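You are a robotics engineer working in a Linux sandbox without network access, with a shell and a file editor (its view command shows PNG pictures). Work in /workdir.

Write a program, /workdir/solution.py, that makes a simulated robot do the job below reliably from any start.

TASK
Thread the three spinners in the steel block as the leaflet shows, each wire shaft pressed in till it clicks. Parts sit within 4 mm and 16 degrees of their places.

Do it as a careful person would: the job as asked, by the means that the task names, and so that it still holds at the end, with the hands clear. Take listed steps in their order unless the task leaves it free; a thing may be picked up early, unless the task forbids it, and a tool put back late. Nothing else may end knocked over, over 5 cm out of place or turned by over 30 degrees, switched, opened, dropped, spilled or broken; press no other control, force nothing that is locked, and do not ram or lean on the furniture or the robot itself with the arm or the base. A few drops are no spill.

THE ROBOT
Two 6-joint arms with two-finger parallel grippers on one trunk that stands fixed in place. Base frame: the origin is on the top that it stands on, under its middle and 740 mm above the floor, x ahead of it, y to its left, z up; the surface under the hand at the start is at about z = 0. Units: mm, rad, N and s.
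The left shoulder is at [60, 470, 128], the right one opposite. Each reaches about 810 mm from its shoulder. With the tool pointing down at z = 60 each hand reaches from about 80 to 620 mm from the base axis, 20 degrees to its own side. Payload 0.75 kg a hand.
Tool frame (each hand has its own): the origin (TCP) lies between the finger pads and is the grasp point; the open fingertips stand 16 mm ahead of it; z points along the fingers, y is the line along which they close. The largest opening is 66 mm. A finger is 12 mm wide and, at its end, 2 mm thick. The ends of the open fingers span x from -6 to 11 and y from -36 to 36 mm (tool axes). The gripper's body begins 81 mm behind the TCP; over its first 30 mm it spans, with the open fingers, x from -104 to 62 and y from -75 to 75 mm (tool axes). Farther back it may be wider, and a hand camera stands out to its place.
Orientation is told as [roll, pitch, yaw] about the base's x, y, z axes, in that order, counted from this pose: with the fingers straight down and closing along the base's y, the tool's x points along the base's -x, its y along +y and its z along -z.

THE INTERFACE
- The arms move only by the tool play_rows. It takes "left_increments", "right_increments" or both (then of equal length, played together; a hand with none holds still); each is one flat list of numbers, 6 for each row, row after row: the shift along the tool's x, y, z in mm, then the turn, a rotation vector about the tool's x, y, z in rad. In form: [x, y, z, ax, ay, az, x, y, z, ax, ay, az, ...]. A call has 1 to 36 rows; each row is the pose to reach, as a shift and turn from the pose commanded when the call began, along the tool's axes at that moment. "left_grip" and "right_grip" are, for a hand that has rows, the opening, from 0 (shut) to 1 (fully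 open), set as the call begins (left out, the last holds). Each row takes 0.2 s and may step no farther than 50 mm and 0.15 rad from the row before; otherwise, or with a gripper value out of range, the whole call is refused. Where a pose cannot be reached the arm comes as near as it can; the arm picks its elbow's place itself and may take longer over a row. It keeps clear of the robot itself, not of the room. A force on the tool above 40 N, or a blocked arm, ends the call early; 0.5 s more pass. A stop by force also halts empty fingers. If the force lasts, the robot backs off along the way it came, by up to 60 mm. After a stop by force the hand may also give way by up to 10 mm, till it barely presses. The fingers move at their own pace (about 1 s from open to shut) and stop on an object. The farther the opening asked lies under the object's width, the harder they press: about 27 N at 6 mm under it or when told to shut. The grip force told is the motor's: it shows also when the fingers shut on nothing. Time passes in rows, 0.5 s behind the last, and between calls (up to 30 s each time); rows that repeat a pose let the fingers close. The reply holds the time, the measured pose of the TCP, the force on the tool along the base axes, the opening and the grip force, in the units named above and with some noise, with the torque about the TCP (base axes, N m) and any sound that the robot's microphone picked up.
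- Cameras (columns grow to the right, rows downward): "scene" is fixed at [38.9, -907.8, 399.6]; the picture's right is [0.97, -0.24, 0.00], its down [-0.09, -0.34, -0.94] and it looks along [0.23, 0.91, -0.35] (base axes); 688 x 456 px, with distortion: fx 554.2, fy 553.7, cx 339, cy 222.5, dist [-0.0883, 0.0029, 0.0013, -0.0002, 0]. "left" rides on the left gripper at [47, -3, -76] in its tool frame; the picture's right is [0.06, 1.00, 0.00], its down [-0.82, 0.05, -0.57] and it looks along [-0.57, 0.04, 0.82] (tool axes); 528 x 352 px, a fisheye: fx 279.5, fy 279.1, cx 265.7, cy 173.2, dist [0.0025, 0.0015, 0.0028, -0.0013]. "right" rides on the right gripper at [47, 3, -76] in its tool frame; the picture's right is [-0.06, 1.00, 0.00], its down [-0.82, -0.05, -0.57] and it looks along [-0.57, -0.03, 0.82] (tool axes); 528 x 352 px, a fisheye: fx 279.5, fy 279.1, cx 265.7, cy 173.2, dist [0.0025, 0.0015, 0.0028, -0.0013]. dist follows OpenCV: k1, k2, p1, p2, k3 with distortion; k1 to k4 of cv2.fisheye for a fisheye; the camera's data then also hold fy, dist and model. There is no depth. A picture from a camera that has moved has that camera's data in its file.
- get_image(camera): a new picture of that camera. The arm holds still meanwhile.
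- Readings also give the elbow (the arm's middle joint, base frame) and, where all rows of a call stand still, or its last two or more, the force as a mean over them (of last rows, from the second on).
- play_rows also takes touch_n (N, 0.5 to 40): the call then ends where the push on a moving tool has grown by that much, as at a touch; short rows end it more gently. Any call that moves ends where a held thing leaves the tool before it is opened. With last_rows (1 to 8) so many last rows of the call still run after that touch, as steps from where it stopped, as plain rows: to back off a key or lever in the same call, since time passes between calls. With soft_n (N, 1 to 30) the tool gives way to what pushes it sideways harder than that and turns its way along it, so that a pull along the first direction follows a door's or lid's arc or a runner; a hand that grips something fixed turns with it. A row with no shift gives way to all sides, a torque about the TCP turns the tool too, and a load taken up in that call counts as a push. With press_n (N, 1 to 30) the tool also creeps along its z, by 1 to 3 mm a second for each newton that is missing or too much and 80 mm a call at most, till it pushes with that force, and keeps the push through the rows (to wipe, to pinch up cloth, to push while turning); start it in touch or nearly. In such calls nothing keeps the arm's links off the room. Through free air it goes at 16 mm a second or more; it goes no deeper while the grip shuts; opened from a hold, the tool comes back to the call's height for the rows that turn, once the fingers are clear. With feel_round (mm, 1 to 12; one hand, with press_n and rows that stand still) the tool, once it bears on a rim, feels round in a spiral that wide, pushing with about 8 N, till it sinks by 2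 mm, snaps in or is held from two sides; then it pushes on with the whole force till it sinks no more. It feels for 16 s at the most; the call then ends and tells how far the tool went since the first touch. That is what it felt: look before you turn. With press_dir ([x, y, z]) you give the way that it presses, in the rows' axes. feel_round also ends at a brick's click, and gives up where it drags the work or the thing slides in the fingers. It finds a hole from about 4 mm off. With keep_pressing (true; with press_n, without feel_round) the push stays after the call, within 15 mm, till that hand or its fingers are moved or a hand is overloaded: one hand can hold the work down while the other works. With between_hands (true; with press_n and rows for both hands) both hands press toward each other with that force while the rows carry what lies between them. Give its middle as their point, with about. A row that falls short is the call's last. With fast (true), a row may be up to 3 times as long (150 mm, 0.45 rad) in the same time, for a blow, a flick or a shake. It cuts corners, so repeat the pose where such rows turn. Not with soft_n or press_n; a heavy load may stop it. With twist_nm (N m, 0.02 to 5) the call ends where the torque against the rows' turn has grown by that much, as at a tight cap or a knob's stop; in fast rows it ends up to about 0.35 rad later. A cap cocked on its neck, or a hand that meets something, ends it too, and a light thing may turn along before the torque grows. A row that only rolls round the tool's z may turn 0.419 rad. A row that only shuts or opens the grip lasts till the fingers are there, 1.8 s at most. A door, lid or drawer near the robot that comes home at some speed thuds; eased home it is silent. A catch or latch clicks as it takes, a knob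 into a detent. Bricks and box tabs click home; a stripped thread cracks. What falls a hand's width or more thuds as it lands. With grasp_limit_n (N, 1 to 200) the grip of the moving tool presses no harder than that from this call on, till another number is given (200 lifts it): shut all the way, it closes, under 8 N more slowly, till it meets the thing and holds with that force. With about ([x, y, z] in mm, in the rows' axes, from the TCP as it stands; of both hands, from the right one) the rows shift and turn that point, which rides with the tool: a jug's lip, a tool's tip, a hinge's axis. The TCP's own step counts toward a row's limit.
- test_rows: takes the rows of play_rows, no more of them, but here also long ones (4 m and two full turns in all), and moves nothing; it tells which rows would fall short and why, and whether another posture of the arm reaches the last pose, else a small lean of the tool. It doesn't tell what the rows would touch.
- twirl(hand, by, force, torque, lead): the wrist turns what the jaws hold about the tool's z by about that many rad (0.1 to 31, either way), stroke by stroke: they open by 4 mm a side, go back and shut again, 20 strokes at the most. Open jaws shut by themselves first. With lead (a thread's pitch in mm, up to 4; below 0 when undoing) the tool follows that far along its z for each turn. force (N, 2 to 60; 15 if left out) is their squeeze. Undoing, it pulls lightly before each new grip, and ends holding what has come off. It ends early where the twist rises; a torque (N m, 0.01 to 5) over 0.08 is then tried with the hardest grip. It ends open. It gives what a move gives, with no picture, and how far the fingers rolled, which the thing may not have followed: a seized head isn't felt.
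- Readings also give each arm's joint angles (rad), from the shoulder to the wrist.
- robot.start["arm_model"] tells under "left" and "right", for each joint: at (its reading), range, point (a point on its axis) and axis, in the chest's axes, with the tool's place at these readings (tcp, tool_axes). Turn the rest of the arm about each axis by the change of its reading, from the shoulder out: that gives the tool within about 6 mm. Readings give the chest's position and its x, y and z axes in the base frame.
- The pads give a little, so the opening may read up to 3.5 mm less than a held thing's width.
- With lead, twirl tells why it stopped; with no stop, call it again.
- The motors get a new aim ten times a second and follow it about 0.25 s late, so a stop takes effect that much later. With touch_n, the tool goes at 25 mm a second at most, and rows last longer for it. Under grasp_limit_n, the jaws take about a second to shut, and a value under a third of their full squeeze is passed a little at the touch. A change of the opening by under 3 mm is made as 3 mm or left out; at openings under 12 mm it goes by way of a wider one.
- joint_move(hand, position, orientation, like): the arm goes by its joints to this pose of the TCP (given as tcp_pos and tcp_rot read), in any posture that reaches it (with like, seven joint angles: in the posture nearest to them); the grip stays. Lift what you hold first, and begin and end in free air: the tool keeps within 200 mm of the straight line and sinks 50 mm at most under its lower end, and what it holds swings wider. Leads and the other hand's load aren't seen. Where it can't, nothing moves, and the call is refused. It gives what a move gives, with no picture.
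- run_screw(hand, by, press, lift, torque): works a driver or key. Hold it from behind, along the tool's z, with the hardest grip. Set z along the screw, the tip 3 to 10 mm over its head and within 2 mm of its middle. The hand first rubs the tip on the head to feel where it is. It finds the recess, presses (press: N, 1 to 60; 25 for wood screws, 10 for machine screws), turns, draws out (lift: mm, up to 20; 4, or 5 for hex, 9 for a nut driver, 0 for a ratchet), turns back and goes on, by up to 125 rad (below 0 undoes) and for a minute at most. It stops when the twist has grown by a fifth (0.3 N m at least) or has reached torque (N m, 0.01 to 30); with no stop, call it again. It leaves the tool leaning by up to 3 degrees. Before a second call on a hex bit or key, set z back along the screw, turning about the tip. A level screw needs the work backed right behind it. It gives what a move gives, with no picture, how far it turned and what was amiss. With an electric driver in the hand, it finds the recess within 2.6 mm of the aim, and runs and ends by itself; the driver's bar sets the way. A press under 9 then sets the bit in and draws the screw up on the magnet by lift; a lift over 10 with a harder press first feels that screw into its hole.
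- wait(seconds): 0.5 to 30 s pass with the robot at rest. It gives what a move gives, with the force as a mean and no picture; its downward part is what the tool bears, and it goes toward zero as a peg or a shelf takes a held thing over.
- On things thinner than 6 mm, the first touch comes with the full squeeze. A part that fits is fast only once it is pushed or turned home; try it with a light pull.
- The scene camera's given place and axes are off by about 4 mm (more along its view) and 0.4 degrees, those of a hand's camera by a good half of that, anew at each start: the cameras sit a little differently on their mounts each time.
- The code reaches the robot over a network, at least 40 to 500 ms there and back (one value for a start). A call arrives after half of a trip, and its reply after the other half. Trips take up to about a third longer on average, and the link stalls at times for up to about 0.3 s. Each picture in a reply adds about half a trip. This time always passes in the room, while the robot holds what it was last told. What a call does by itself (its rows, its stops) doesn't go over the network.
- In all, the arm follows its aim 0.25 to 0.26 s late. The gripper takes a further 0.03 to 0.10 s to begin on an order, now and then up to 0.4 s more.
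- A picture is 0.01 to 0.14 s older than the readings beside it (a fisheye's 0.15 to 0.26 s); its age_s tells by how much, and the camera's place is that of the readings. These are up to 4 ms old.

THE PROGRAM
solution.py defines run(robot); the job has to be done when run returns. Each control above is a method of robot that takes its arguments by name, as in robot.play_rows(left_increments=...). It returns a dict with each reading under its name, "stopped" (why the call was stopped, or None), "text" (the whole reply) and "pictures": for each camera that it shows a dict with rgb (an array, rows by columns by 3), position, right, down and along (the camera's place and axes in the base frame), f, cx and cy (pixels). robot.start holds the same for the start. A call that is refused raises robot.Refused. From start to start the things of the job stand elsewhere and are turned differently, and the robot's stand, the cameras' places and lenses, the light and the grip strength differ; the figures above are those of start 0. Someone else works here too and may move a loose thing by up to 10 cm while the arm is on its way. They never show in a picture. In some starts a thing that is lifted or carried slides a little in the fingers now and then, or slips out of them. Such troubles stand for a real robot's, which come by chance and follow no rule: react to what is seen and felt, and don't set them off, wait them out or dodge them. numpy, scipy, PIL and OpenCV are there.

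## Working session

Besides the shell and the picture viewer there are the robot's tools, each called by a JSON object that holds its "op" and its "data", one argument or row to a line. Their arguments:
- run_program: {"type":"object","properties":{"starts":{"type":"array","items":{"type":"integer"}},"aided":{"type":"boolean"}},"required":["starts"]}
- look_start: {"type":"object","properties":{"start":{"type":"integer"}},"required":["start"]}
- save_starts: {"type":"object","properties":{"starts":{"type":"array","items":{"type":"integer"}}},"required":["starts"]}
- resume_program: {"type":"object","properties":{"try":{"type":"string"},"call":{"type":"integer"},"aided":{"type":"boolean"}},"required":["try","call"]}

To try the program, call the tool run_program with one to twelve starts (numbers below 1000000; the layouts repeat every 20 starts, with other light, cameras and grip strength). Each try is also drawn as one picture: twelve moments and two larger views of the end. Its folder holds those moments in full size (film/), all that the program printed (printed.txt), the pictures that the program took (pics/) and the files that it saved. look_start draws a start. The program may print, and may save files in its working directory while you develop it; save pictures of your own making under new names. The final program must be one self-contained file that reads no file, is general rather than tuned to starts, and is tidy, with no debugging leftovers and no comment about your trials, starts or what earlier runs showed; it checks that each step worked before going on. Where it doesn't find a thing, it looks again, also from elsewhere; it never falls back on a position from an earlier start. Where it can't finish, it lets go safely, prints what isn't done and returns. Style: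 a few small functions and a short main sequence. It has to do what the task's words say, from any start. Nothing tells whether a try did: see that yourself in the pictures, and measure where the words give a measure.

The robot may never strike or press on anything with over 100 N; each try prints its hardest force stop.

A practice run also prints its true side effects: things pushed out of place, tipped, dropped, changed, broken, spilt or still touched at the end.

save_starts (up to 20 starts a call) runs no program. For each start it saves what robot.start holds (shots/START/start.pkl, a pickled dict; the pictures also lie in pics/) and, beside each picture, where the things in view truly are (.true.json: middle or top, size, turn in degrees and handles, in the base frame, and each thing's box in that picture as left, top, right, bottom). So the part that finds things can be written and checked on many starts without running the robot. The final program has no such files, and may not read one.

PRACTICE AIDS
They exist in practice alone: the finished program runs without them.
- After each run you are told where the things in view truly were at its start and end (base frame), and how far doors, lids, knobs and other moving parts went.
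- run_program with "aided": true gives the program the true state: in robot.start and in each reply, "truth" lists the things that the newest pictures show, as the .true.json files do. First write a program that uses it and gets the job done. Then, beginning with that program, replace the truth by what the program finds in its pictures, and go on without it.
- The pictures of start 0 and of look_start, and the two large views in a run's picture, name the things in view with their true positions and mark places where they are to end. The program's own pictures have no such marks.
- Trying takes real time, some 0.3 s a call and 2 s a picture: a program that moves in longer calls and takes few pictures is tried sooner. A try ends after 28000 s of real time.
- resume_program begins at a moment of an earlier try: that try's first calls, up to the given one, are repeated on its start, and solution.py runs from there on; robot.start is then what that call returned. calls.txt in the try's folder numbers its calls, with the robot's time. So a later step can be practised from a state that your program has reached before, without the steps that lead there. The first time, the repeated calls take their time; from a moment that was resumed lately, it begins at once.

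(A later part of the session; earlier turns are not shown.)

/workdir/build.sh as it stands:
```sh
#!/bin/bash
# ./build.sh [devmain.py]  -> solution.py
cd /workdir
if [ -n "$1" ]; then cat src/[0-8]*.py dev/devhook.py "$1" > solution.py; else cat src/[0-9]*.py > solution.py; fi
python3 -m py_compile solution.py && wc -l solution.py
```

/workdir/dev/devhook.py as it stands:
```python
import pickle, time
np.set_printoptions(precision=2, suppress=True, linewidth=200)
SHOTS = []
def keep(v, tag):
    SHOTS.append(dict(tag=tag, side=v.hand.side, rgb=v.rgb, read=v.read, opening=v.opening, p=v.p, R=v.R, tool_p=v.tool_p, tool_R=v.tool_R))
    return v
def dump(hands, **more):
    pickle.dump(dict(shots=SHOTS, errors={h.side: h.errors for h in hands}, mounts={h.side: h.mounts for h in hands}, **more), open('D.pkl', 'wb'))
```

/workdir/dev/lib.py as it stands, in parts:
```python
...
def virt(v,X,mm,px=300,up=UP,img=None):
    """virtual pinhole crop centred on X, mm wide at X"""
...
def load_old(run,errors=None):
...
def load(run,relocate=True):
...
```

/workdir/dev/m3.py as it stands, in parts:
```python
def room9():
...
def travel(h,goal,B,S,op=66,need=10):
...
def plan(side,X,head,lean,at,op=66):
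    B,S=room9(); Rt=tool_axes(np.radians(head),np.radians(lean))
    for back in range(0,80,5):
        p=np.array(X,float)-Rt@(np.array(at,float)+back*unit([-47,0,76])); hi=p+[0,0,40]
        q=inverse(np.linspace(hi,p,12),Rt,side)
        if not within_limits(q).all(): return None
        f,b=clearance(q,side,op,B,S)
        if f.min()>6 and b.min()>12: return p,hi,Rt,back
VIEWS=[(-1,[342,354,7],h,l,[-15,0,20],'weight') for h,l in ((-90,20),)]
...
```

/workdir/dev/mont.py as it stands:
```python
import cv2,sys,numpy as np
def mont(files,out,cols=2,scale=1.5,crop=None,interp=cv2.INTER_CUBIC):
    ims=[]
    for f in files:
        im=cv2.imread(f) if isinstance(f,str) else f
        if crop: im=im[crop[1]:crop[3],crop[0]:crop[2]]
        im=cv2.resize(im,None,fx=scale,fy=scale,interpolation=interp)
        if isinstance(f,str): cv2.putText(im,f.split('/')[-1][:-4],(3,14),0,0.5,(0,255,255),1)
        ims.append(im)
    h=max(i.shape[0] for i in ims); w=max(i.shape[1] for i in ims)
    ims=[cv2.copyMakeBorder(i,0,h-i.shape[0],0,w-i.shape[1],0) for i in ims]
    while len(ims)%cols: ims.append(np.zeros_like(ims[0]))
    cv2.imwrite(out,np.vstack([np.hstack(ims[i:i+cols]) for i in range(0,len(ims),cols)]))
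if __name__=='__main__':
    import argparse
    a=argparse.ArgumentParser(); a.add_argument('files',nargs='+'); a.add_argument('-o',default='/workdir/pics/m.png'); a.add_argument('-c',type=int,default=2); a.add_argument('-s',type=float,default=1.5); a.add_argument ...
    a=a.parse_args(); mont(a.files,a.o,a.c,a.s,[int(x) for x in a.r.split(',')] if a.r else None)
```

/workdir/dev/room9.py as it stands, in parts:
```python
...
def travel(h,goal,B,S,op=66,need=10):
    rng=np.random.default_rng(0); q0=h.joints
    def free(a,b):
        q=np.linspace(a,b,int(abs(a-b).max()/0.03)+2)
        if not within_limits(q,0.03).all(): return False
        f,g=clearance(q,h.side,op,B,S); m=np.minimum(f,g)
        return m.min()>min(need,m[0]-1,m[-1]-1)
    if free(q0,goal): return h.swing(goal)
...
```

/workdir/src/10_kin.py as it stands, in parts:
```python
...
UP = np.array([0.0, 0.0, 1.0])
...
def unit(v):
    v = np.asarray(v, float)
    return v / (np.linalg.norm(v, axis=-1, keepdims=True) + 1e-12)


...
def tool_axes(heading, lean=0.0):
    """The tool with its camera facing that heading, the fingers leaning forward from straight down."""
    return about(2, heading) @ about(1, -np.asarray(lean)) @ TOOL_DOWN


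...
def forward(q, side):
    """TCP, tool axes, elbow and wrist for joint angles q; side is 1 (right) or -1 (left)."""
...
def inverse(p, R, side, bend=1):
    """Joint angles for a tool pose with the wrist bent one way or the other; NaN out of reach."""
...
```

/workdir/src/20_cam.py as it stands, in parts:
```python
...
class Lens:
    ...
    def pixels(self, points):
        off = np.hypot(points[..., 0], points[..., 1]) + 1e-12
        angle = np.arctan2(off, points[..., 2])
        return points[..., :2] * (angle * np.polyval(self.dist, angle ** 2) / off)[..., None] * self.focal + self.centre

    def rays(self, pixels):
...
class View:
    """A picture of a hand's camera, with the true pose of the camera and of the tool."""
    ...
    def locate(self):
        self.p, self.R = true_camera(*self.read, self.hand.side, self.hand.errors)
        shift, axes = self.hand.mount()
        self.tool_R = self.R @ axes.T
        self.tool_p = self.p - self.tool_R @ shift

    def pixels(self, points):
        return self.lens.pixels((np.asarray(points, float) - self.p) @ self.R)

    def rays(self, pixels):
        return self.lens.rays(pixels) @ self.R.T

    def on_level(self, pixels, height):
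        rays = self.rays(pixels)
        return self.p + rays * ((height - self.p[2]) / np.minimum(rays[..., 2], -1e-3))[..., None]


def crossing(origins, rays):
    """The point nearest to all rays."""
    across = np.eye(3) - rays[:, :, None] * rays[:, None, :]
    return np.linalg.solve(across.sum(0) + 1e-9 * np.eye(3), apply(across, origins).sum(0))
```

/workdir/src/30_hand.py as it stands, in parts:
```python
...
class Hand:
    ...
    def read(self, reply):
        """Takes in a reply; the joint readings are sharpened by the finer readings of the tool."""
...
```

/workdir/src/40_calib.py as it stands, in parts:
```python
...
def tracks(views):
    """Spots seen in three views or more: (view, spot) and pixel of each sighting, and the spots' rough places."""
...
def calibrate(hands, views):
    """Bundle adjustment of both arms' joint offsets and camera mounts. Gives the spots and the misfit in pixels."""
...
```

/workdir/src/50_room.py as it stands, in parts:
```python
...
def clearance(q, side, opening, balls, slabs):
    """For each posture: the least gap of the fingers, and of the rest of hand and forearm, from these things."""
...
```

View /workdir/pics/m.png

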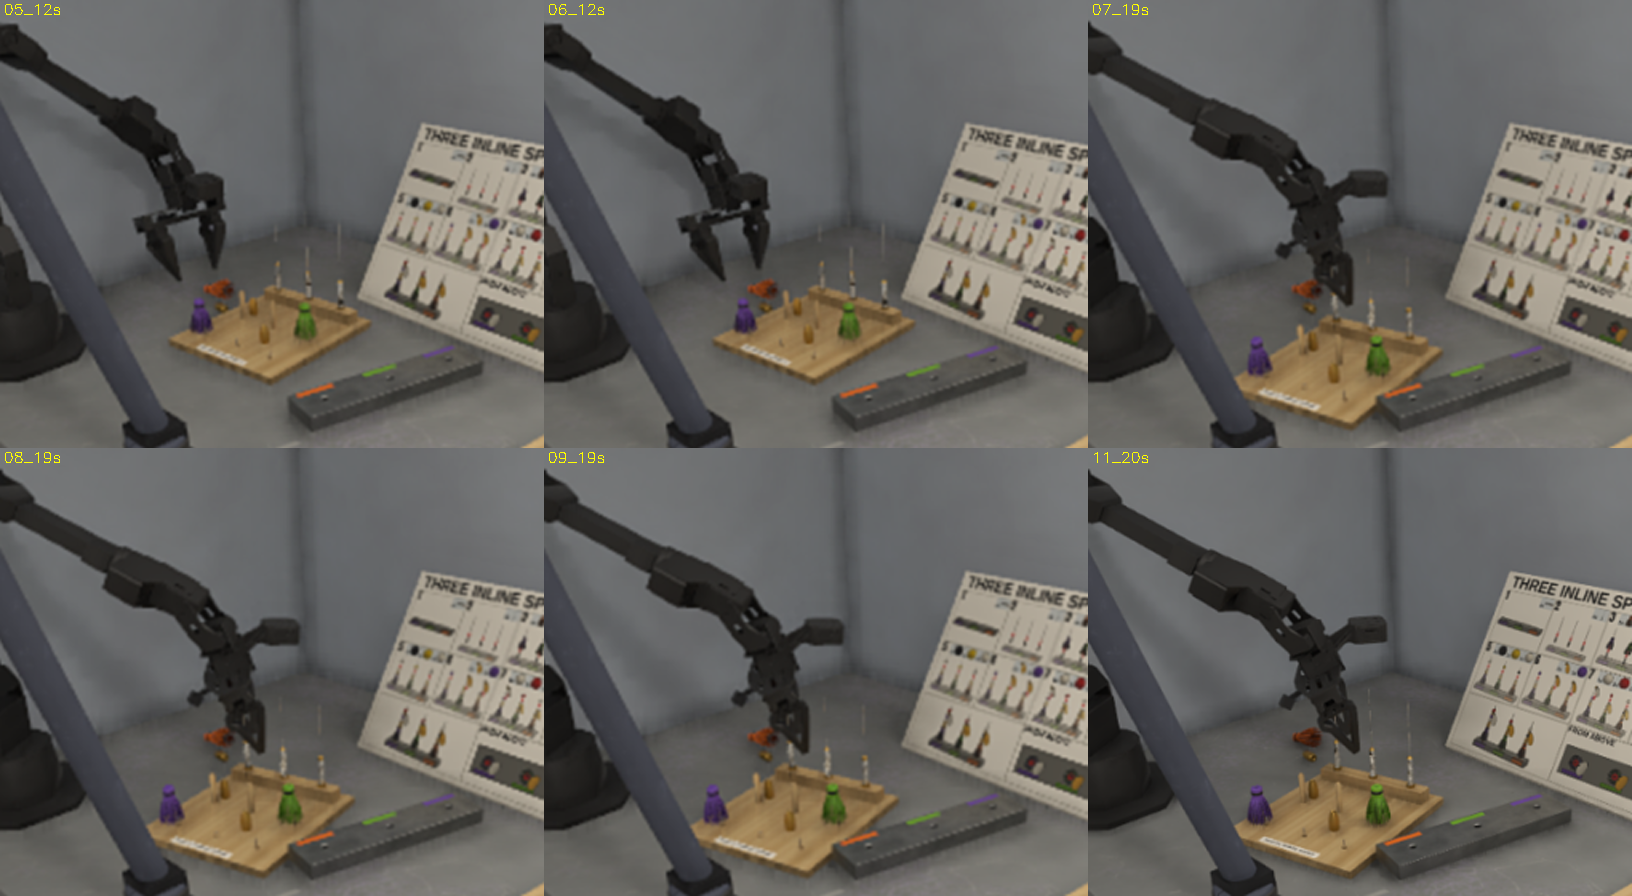

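```bash
cd /workdir/dev && cat > v1.py <<'E'
from lib import *
exec(open('m3.py').read())
class F:
    side=-1
    def swing(s,g):
        q=np.linspace(s.joints,g,6); f,b=clearance(q,-1,66,*room9()); print(np.c_[forward(q,-1)[0],f,b]); s.joints=g
h=F(); P=plan(*VIEWS[0][:5]); h.joints=inverse(P[1],P[2],-1)
P=plan(*VIEWS[2][:5]); travel(h,inverse(P[1],P[2],-1),*room9()); print(P[0])
cal=pickle.load(open('cal.pkl','rb'))
V,H=load_old('../runs/007_start9',cal[9][0]); 
ims=[]
X=np.array([424,235,110.])
W=[v for v in V if v.hand.side<0 and (abs(v.pixels(X)-[264,176])<[200,130]).all() and unit(X-v.p)[2]>-0.8]
print(len(W))
for v in W[:4]:
    im,pr=virt(v,X,260,450)
    for x,y in ((415,300),(424,235),(433,170)):
        for z in range(20,220,20): cv2.circle(im,tuple(pr([x,y,z]).astype(int)),1 if z%100 else 3,(0,0,255),-1)
    ims.append(im)
mont(ims,'../pics/m.png',4,1)
E
python3 v1.py
```

```text
[[342.   422.04  97.82  45.53  51.52]
 [352.84 401.71  95.83  40.04  33.54]
 [363.23 377.55  95.29  38.94  21.44]
 [372.19 349.19  96.19  27.04  14.95]
 [378.6  316.5   98.52  -4.47   2.7 ]
 [381.28 279.64 102.21 -22.26  -7.78]]
[[381.28 279.64 102.21 -22.26  -7.78]
 [364.99 262.9  100.21  -0.76  -6.89]
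 [347.8  247.21  98.36   8.88   6.74]
 [329.74 232.61  96.64  24.46  25.82]
 [310.83 219.14  95.03   9.58  42.7 ]
 [291.09 206.88  93.48  16.62  53.88]]
[ 291.09  206.88   53.48]
23
```

View /workdir/pics/m.png

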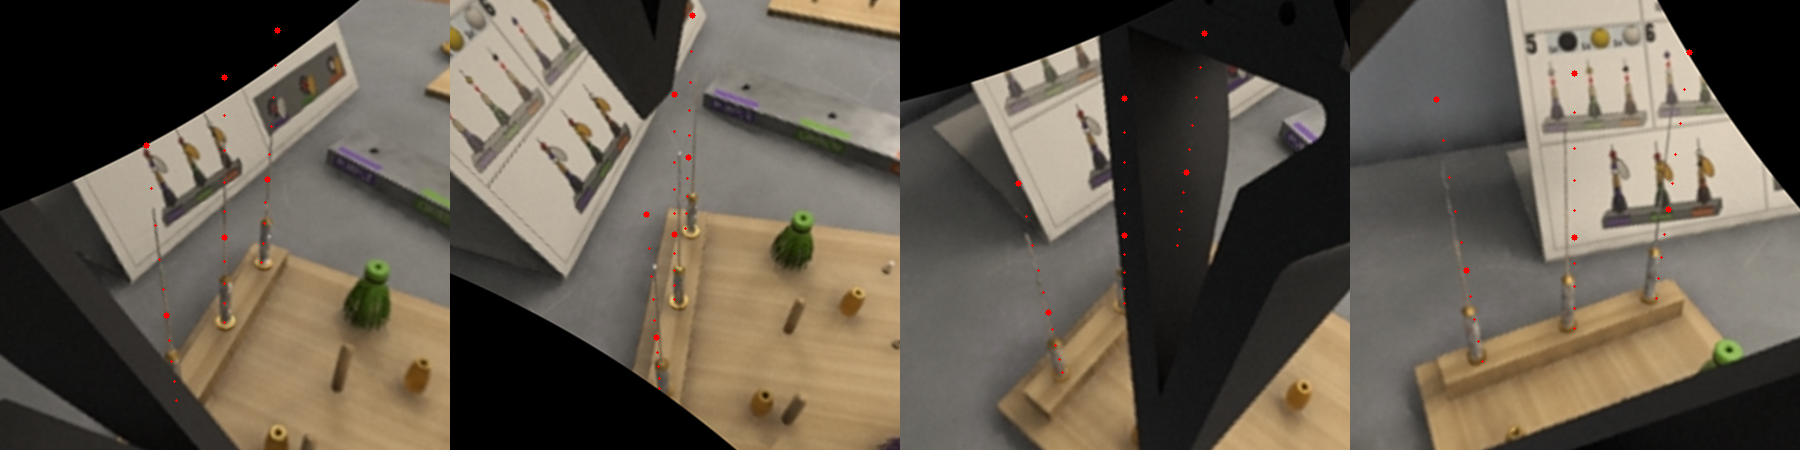

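```bash
cd /workdir && python3 - <<'E'
for f in ('room9.py','m3.py'):
    s=open('/workdir/dev/'+f).read()
    s=s.replace("return m.min()>min(need,m[0]-1,m[-1]-1)","return m.min()>need").replace("    def free(a,b):","    need=min(need,np.min(clearance(np.array([q0,goal]),h.side,op,B,S))-1)\n    def free(a,b):")
    s=s.replace("((415,300),(424,235),(433,170))","((417,300),(426,238),(435,176))")
    open('/workdir/dev/'+f,'w').write(s)
E
cd dev && python3 - <<'E'
from lib import *
exec(open('m3.py').read())
class F:
    def __init__(s,side): s.side=side; s.joints=inverse(np.array([260,-380.*side,270]),tool_axes(0),side)
    def swing(s,g):
        q=np.linspace(s.joints,g,26); f,b=clearance(q,s.side,66,*room9()); print('%.0f'%min(f.min(),b.min()),end=' '); s.joints=g
H={s:F(s) for s in (1,-1)}
for v in VIEWS:
    P=plan(*v[:5])
    if P: travel(H[v[0]],inverse(P[1],P[2],v[0]),*room9())
E
cd .. && ./build.sh dev/m3.py
```

```text
46 10 12 16 15 15 37 46 41 8 8 10 19 19 14 16 9 39 11 15 16 14 17 29 15 18 18 27 13 12 21 20 10 555 solution.py
```

{"op": "run_program", "data": {
  "starts": [9]
}}

```text
start 9: the program ran to its end; ended at 192 s after 129 calls; force stops 0; side effects: none; picture: runs/016_start9/film.png
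truly, at the start (base frame, mm): steel threading block middle [331.0, -10.0, 11.0], turned 166.0 degrees; spinner skirt middle [266.0, 299.0, 36.0], turned -100.0 degrees; brass bullet weight middle [303.0, 200.0, 25.0], turned 59.0 degrees; spinner bead middle [232.0, -376.0, 26.0], turned -96.0 degrees; spinner bead middle [241.0, -284.0, 26.0], turned -96.0 degrees; spinner blade middle [340.0, -329.0, 17.0], turned 2.0 degrees; spinner bead middle [290.0, -312.0, 26.0], turned -96.0 degrees; spinner skirt middle [350.0, 166.0, 41.0], turned -83.0 degrees; brass bullet weight middle [342.0, 354.0, 7.0], turned 177.0 degrees; spinner bead middle [286.0, -358.0, 26.0], turned -96.0 degrees; spinner blade middle [430.0, -370.0, 9.0], turned 58.0 degrees; spinner bead middle [246.0, -238.0, 26.0], turned -96.0 degrees; spinner skirt middle [378.0, 410.0, 12.0], turned -26.0 degrees; brass bullet weight middle [354.0, 287.0, 25.0], turned 12.0 degrees; spinner bead middle [295.0, -267.0, 26.0], turned -96.0 degrees; spinner blade middle [281.0, -387.0, 17.0], turned 143.0 degrees
truly, at the end (base frame, mm): steel threading block middle [331.0, -10.0, 11.0], turned 166.0 degrees; spinner skirt middle [266.0, 299.0, 36.0], turned -100.0 degrees; brass bullet weight middle [303.0, 200.0, 25.0], turned 59.0 degrees; spinner bead middle [232.0, -376.0, 26.0], turned -96.0 degrees; spinner bead middle [241.0, -284.0, 26.0], turned -96.0 degrees; spinner blade middle [340.0, -329.0, 17.0], turned 2.0 degrees; spinner bead middle [290.0, -312.0, 26.0], turned -96.0 degrees; spinner skirt middle [350.0, 166.0, 41.0], turned -83.0 degrees; brass bullet weight middle [342.0, 354.0, 7.0], turned 177.0 degrees; spinner bead middle [286.0, -358.0, 26.0], turned -96.0 degrees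; spinner blade middle [430.0, -370.0, 9.0], turned 58.0 degrees; spinner bead middle [246.0, -238.0, 26.0], turned -96.0 degrees; spinner skirt middle [378.0, 410.0, 12.0], turned -26.0 degrees; brass bullet weight middle [354.0, 287.0, 25.0], turned 12.0 degrees; spinner bead middle [295.0, -267.0, 26.0], turned -96.0 degrees; spinner blade middle [281.0, -387.0, 17.0], turned 143.0 degrees
weight 60 [0.05 0.45 1.22]
no weight_up -20 -25
weight_up 5 [-0.67 -0.2   0.28]
no weight_up -60 45
no skirt_up -30 20
no skirt_up -50 35
skirt_up 0 [0.36 0.1  0.08]
hole 20 [-0.36  0.61 -1.77]
hole 10 [ 0.59 -0.47 -1.68]
no hole -60 -15
wire60 5 [0.4  1.65 1.94]
wire100 0 [ 0.18 -0.22  0.99]
wire160 0 [-0.85 -0.65  1.64]
wire160 65 [ 0.47  0.23 -0.59]
wire160 0 [-0.29 -0.9  -0.32]
wire60 70 [0.36 1.66 0.29]
bead 15 [-0.5   0.48 -0.6 ]
no bead 0 15
no bead 20 50
blade60 0 [-0.28 -0.35 -0.26]
blade60 5 [-0.02 -0.14  1.74]
blade60 20 [-0.97  0.12  0.21]
blade60 0 [-0.97  1.18  1.1 ]
no blade60 60 35
no blade60 -30 25
no blade60 100 45
blade45 15 [ 0.49 -0.63  0.83]
blade45 0 [ 0.14  0.07 -0.28]
blade45 20 [ 0.41  0.71 -0.29]
blade45 0 [0.73 0.23 0.65]
no blade45 45 45
no blade45 -30 25
no blade45 100 40
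silver 40 [ 0.3  -0.2   0.52]
silver 20 [0.28 0.94 1.18]
no silver 0 30
66 66.0
66 66.0
40 40.1
40 40.1
25 25.2
25 25.2
14 13.9
14 13.9
7 6.1
7 6.1
0 0.0
0 0.0
```

```bash
cd /workdir/dev && cat > v1.py <<'E'
from lib import *
V,H,D=load('016_start9')
ims=[]
for v in V:
    if v.tag in('weight','weight_up','skirt_up','hole','bead'):
        ims.append(virt(v,v.X,50,350)[0]); print(v.tag,np.linalg.norm(v.X-v.p),unit(v.X-v.p))
for v in V:
    if v.tag.startswith('wire'):
        X=np.array([426,238,v.X[2]]); ims.append(virt(v,X,70,350)[0]); print(v.tag,np.linalg.norm(X-v.p),unit(X-v.p))
mont(ims,'../pics/m.png',4,1)
ims=[]
for v in V:
    if v.tag in('blade60','blade45','silver'):
        ims.append(virt(v,v.X,60,350)[0])
mont(ims,'../pics/m2.png',4,1)
E
python3 v1.py
```

```text
weight 174.66219277295406 [ 0.02 -0.8  -0.59]
weight_up 109.08168356083523 [ 0.7  -0.37 -0.61]
skirt_up 103.0591084114131 [ 0.51 -0.15 -0.85]
hole 123.23395862398414 [ 0.42 -0.68 -0.6 ]
hole 111.62130499651549 [ 0.29 -0.45 -0.85]
bead 114.4285772473164 [ 0.07 -0.04 -1.  ]
wire60 114.8056911872509 [ 0.9   0.11 -0.42]
wire100 109.555176897872 [ 0.96  0.14 -0.25]
wire160 110.57532531984218 [ 0.99  0.14 -0.09]
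wire160 172.20278639560235 [ 0.79 -0.61 -0.06]
wire160 107.82924231262334 [ 0.5  -0.11 -0.86]
wire60 178.31240244948654 [ 0.72 -0.57 -0.41]
```

View /workdir/pics/m.png

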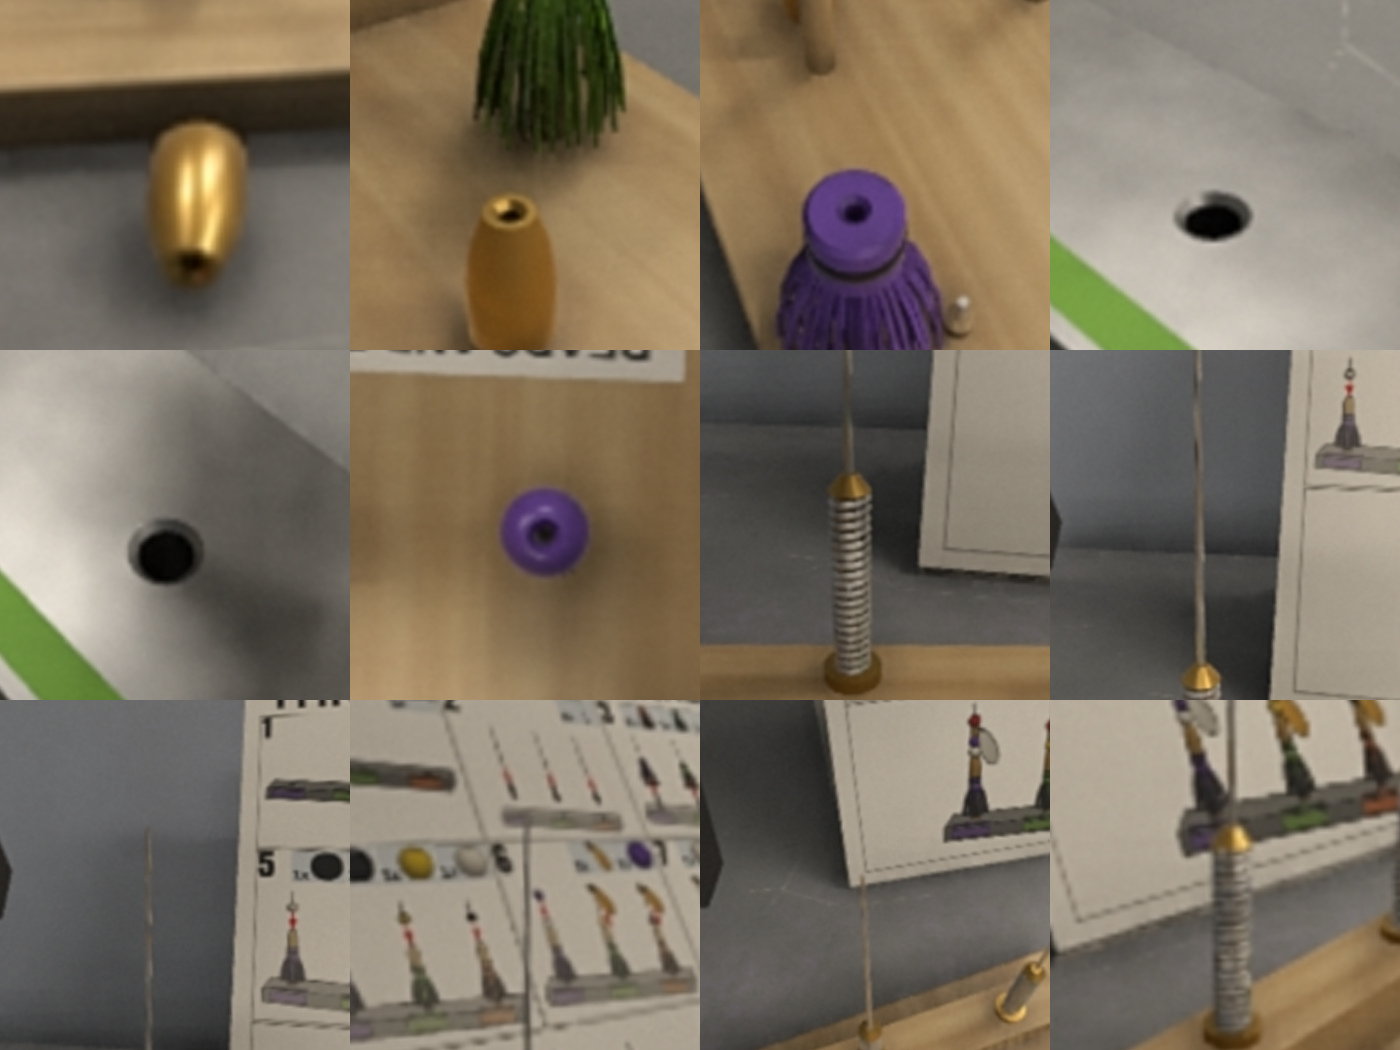

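View /workdir/pics/m2.png

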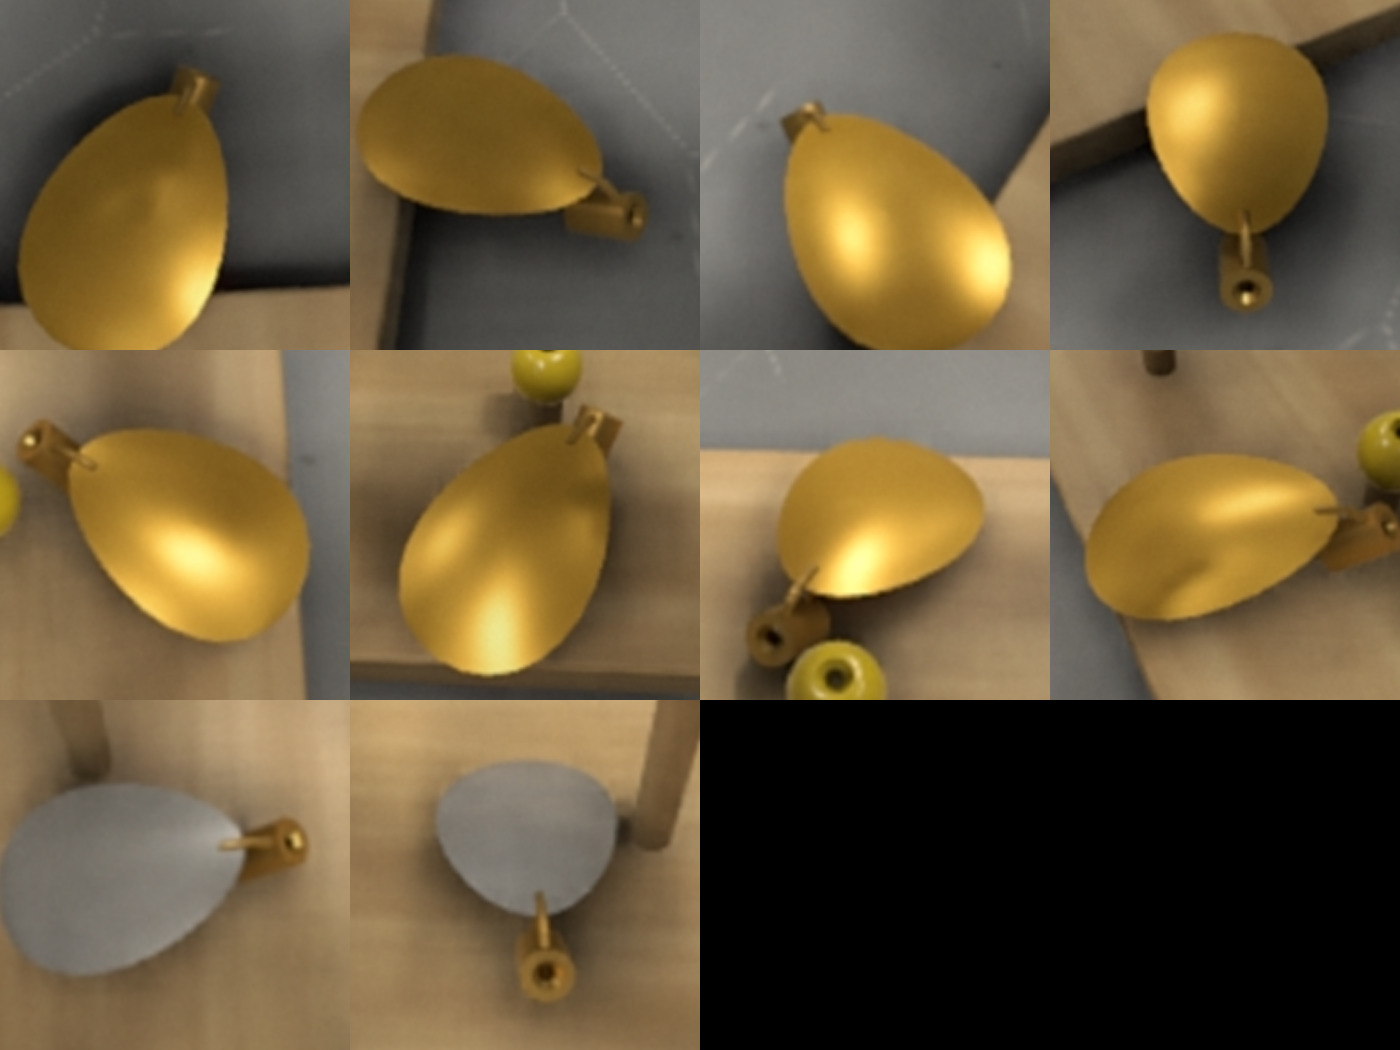

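```bash
cd /workdir/dev
python3 - <<'E'
from mont import mont
import cv2
mont([cv2.imread(f'../shots/{i}/pics/000_left.png') for i in range(20)],'../pics/m.png',5,0.72,interp=cv2.INTER_AREA)
E
```

```text
(no output)
```

View /workdir/pics/m.png

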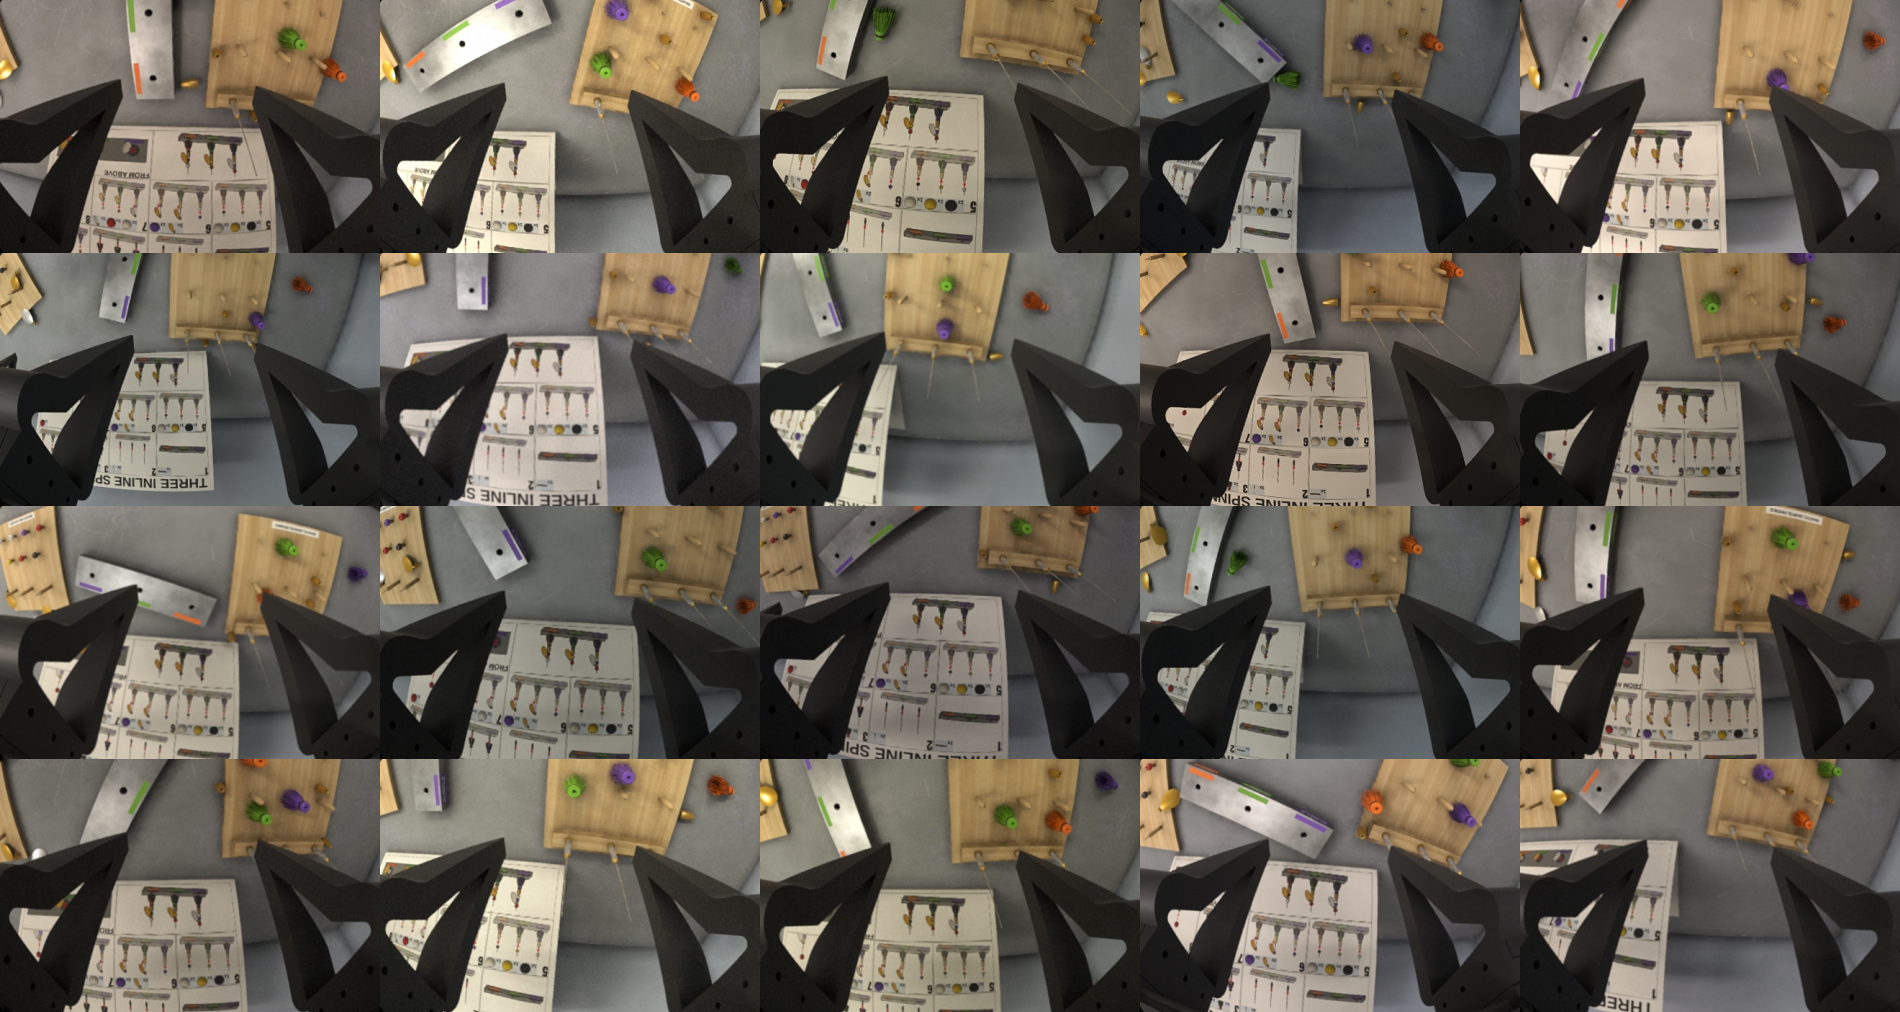

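```bash
cd /workdir/dev && cat >> lib.py <<'E'
def vray(v,X,mm,px,uv,up=UP):
    X=np.asarray(X,float); d=np.linalg.norm(X-v.p); z=(X-v.p)/d; x=np.cross(z,up)
    if np.linalg.norm(x)<0.15: x=v.R[:,0]-z*(v.R[:,0]@z)
    x=unit(x); y=np.cross(z,x); g=(np.array(uv,float)-(px-1)/2)*mm/px
    return unit(X+g[0]*x+g[1]*y-v.p)
def tri(L):
    o=np.array([v.p for v,r in L]); r=np.array([r for v,r in L]); X=crossing(o,r)
    return X,np.linalg.norm(np.cross(X-o,r),axis=1)
E
cat > v1.py <<'E'
from lib import *
V,H,D=load('016_start9')
W=[v for v in V if v.tag.startswith('wire')]
def r(i,u,w): v=W[i]; return v,vray(v,[426,238,v.X[2]],70,350,(u%350,w%350))
print('cone top',tri([r(0,850,473),r(1,1201,663),r(5,1232,825)]))
print('cone base',tri([r(0,850,491),r(1,1201,683),r(5,1232,843)]))
print('flange top',tri([r(0,853,666),r(5,1232,1030),r(4,1012,1008)][:2]))
print('tip',tri([r(2,149,830),r(3,528,826),r(4,864,876)]))
W=[v for v in V if v.tag=='hole']
print('hole',tri([(W[0],vray(W[0],W[0].X,50,350,(1213-1050,215))),(W[1],vray(W[1],W[1].X,50,350,(165,551-350)))]))
for v in W: print(v.on_level(v.pixels(v.p+vray(v,v.X,50,350,(163,215) if v is W[0] else (165,201))),22))
S=[v for v in V if v.tag=='self']
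mont([np.clip((v.rgb[...,::-1]/255.)**0.6*255,0,255).astype(np.uint8) for v in S[:12:2]],'../pics/m.png',3,1.1)
E
python3 v1.py
```

```text
cone top (array([ 418.94,  241.66,   73.24]), array([ 0.1 ,  0.31,  0.29]))
cone base (array([ 418.64,  241.69,   69.54]), array([ 0.33,  0.82,  0.52]))
flange top (array([ 419.05,  241.82,   29.11]), array([ 0.66,  0.66]))
tip (array([ 420.38,  241.6 ,  169.38]), array([ 0.68,  0.36,  0.47]))
hole (array([332.33,  -9.16,  14.49]), array([ 0.13,  0.13]))
[327.57  -1.5   22.  ]
[329.76  -5.59  22.  ]
```

View /workdir/pics/m.png

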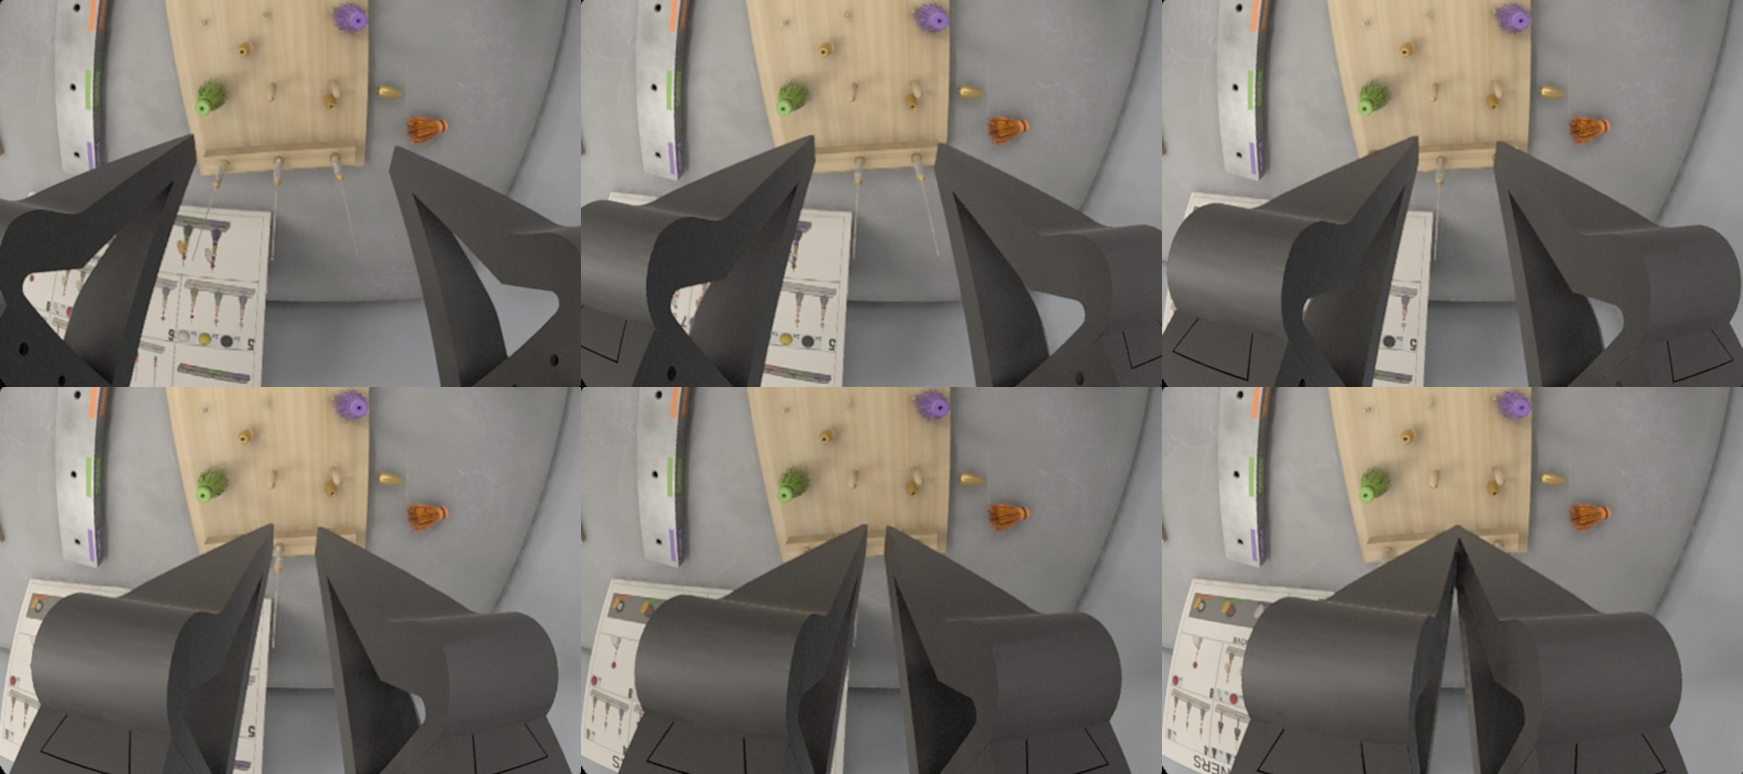

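```bash
cd /workdir/dev && cat > v1.py <<'E'
from lib import *
V,H,D=load('016_start9')
cal=pickle.load(open('cal.pkl','rb'))
V0,H0=load_old('../runs/007_start9',cal[9][0])
for s in (1,-1):
    G=np.array([cv2.cvtColor(v.rgb,cv2.COLOR_RGB2GRAY) for v in V0 if v.hand is H0[s]]); H[s].m=np.percentile(G,80,axis=0)<65
    print(np.mean(H0[s].mounts,0),np.mean(H[s].mounts,0))
for v in V0: v.hand=H[v.hand.side]
View.fingers=lambda v:v.hand.m
sc=np.r_[[57.3]*6,1,1,1,[57.3]*3]
hs=[H[-1],H[1]]; print(np.array([h.errors for h in hs])*sc)
V=[v for v in V if v.opening>60]
for name,W in (('016',V),('007',[v for v in V0 if v.tag=='far'][::2]),('both',V+[v for v in V0 if v.tag=='far'][::2])):
    X,e=calibrate(hs,W); print(name,len(X),e); print(np.array([h.errors for h in hs])*sc)
    for y0,y1 in ((100,500),(-100,100),(-500,-100)):
        z=X[(abs(X[:,2]-8)<25)&(X[:,1]>y0)&(X[:,1]<y1)&(X[:,0]<480),2]; print(np.histogram(z,np.arange(-10.5,28))[0])
E
python3 v1.py; python3 -c "
import json;d=json.load(open('../shots/9/pics/000_left.true.json'));print([x for x in (d if isinstance(d,list) else d['things']) if 'block' in str(x)])"
```

```text
[ 46.69   2.9  -75.28  -0.47  -0.5    1.57] [ 46.83   2.97 -75.04  -0.47  -0.5    1.58]
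[ 47.25  -2.52 -76.06  -0.49  -0.46   1.46] [ 46.9   -2.27 -75.87  -0.49  -0.46   1.46]
[[ 0.36  0.25  0.05 -2.46  1.19 -1.95 -0.31 -4.16  1.02 -0.02  0.06  0.08]
 [ 0.14  0.02  0.06  1.   -0.87 -1.67  1.05  1.58  4.23 -0.07  0.21  0.16]]
016 137 0.33447210731820126
[[ 0.29  0.68  0.23 -2.6   1.2  -1.82  0.59 -2.9   1.7   0.64  0.2   0.16]
 [ 0.    0.    0.    0.    0.   -0.    0.    0.    0.    0.    0.    0.  ]]
[ 0  0  0  0  0  0  0  0  0  0  0  0  0  0  0  0  0  0  0  0  0  0  0  0  0  0  0  0  0  0  0  0  0  0  0  0  0  0]
[ 0  0  0  0  0  0  0  0  0  0  0  0  0  0  0  0  0  0  0  0  0  0  1  0  0  0  0  0  0  0  0  0  0  0  0  0  0  0]
[ 0  0  0  0  0  0  0  0  0  0  0  0  0  0  0  0  0  0  0  0  0  0  0  0  0  0  0  0  0  0  0  0  0  0  0  0  0  0]
007 683 0.2600024275114086
[[ 0.37  0.24  0.04 -2.48  1.23 -2.02 -0.53 -4.13  0.92 -0.03  0.12  0.02]
 [ 0.15 -0.03  0.06  1.02 -0.86 -1.67  1.12  1.44  4.81 -0.09  0.21  0.15]]
[  0   0   0   0   0   0   0   0   0   0   0   0   0   0   0   0   1   1   1   1   7  11   5   5   3   3   1   0   3   1   1   0   1   1   2   0   2   2]
[  0   0   0   0   0   0   0   0   1   2   3   0   0   0   1   0   0   0   0   1   1   0   0   0   1   0   0   1   1   2  10  20   8   4   2   1   0   0]
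[  0   0   0   0   0   0   1   1   1   3   3   1   0   1   1   0   2   2   2   3  10  12   5   4   1   5   3   3   5   3   1   1   3   1   2   3   2   0]
both 745 0.31326840851318805
[[ 0.38  0.25  0.01 -2.47  1.24 -1.96 -0.63 -3.91  1.31  0.02  0.11  0.01]
 [ 0.13  0.04  0.04  1.02 -0.86 -1.66  1.06  1.43  4.72 -0.09  0.22  0.14]]
[  0   0   0   0   0   0   0   0   0   0   0   0   0   0   1   1   2   1   3   1  15   7   6   4   2   3   1   0   3   1   3   2   1   1   1   2   2   3]
[  0   0   0   0   0   0   0   0   1   3   2   0   0   0   1   0   0   0   0   2   0   0   0   1   0   0   0   2   1   6  13  14  11   3   2   2   1   0]
[  0   0   0   0   0   1   1   1   0   5   1   1   0   1   1   1   1   2   3   3  14  10   4   4   1   4   1   5   5   3   2   3   3   2   2   2   3   0]
[{'name': 'steel threading block', 'centre': [331.0, -10.0, 11.0], 'size': [260.0, 60.0, 22.0], 'yaw': 166.0, 'tilt': 0, 'foot_top_z': [0.0, 22.0], 'box': [62, -66, 167, 151]}]
```

```bash
cd /workdir/dev && cat > v2.py <<'E'
exec(open('v1.py').read().split('for name')[0])
W=V+[v for v in V0 if v.tag=='far'][::2]
for v in W: v.locate()
view,spot,px,X=tracks(W)
# spots from far views only
n=len(V); far=view>=n
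for k in range(len(X)):
    m=np.flatnonzero((spot==k)&far)
    X[k]=crossing(np.array([W[i].p for i in view[m]]),np.array([W[view[j]].rays(px[j]) for j in m])) if len(m)>=3 else np.nan
for i,v in enumerate(V):
    m=(view==i)&np.isfinite(X[spot,0])
    if m.sum(): r=px[m]-v.pixels(X[spot[m]]); print(v.tag,v.hand.side,m.sum(),np.median(r,0),np.median(np.linalg.norm(X[spot[m]]-v.p,axis=1)).round(),v.read[2])
ims=[]
for s in (-1,1):
    for WW in (V0,V):
        G=np.array([v.rgb for v in WW if v.hand.side==s]); ims.append(np.clip(np.percentile(G,70,axis=0)[100:180,150:400]*2,0,255).astype(np.uint8))
mont(ims,'../pics/m.png',1,3)
E
python3 v2.py
```

```text
[ 46.69   2.9  -75.28  -0.47  -0.5    1.57] [ 46.83   2.97 -75.04  -0.47  -0.5    1.58]
[ 47.25  -2.52 -76.06  -0.49  -0.46   1.46] [ 46.9   -2.27 -75.87  -0.49  -0.46   1.46]
[[ 0.36  0.25  0.05 -2.46  1.19 -1.95 -0.31 -4.16  1.02 -0.02  0.06  0.08]
 [ 0.14  0.02  0.06  1.   -0.87 -1.67  1.05  1.58  4.23 -0.07  0.21  0.16]]
weight_up -1 61 [ 0.49 -1.13] 376.0 [ 0.92 -0.03  2.27 -0.2   0.56  0.62]
skirt_up -1 13 [ 1.07 -1.8 ] 360.0 [ 0.7  -0.17  2.3   0.03  0.99  0.39]
hole -1 17 [ 1.53 -3.42] 340.0 [ 1.05  0.47  1.56  0.04  0.74  0.05]
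wire60 -1 23 [21.15 -0.15] 269.0 [ 0.81  0.11  2.09 -0.75  0.67  1.51]
wire100 -1 43 [ 1.61 -3.43] 272.0 [ 0.87  0.05  2.12 -0.98  0.73  1.71]
wire160 -1 73 [ 0.99 -3.66] 323.0 [ 0.94 -0.05  2.12 -1.13  0.85  1.79]
wire160 -1 105 [ 0.83 -0.51] 392.0 [ 0.41 -0.45  2.5   1.07  0.25 -1.15]
wire160 -1 62 [ 0.43 -2.11] 294.0 [ 0.57  0.24  1.41  0.04  1.47  0.26]
wire60 -1 80 [ 0.64 -1.59] 368.0 [ 0.46 -0.23  2.39  0.38  0.37 -0.47]
bead 1 4 [ 0.62  0.15] 169.0 [ 0.61  0.08  2.13  0.23  1.32  0.53]
blade45 1 3 [-0.95 -0.99] 167.0 [ 0.29 -0.02  2.25  0.08  1.26  0.27]
blade45 1 2 [ 2.57 -2.87] 140.0 [ 0.45 -0.18  2.39 -0.01  0.94  2.05]
self -1 89 [-0.08  0.01] 407.0 [ 0.74 -0.11  1.62  0.04  1.61  0.77]
self 1 90 [ 0.07 -0.06] 394.0 [ 0.74 -0.12  1.62 -0.02  1.65  0.77]
```

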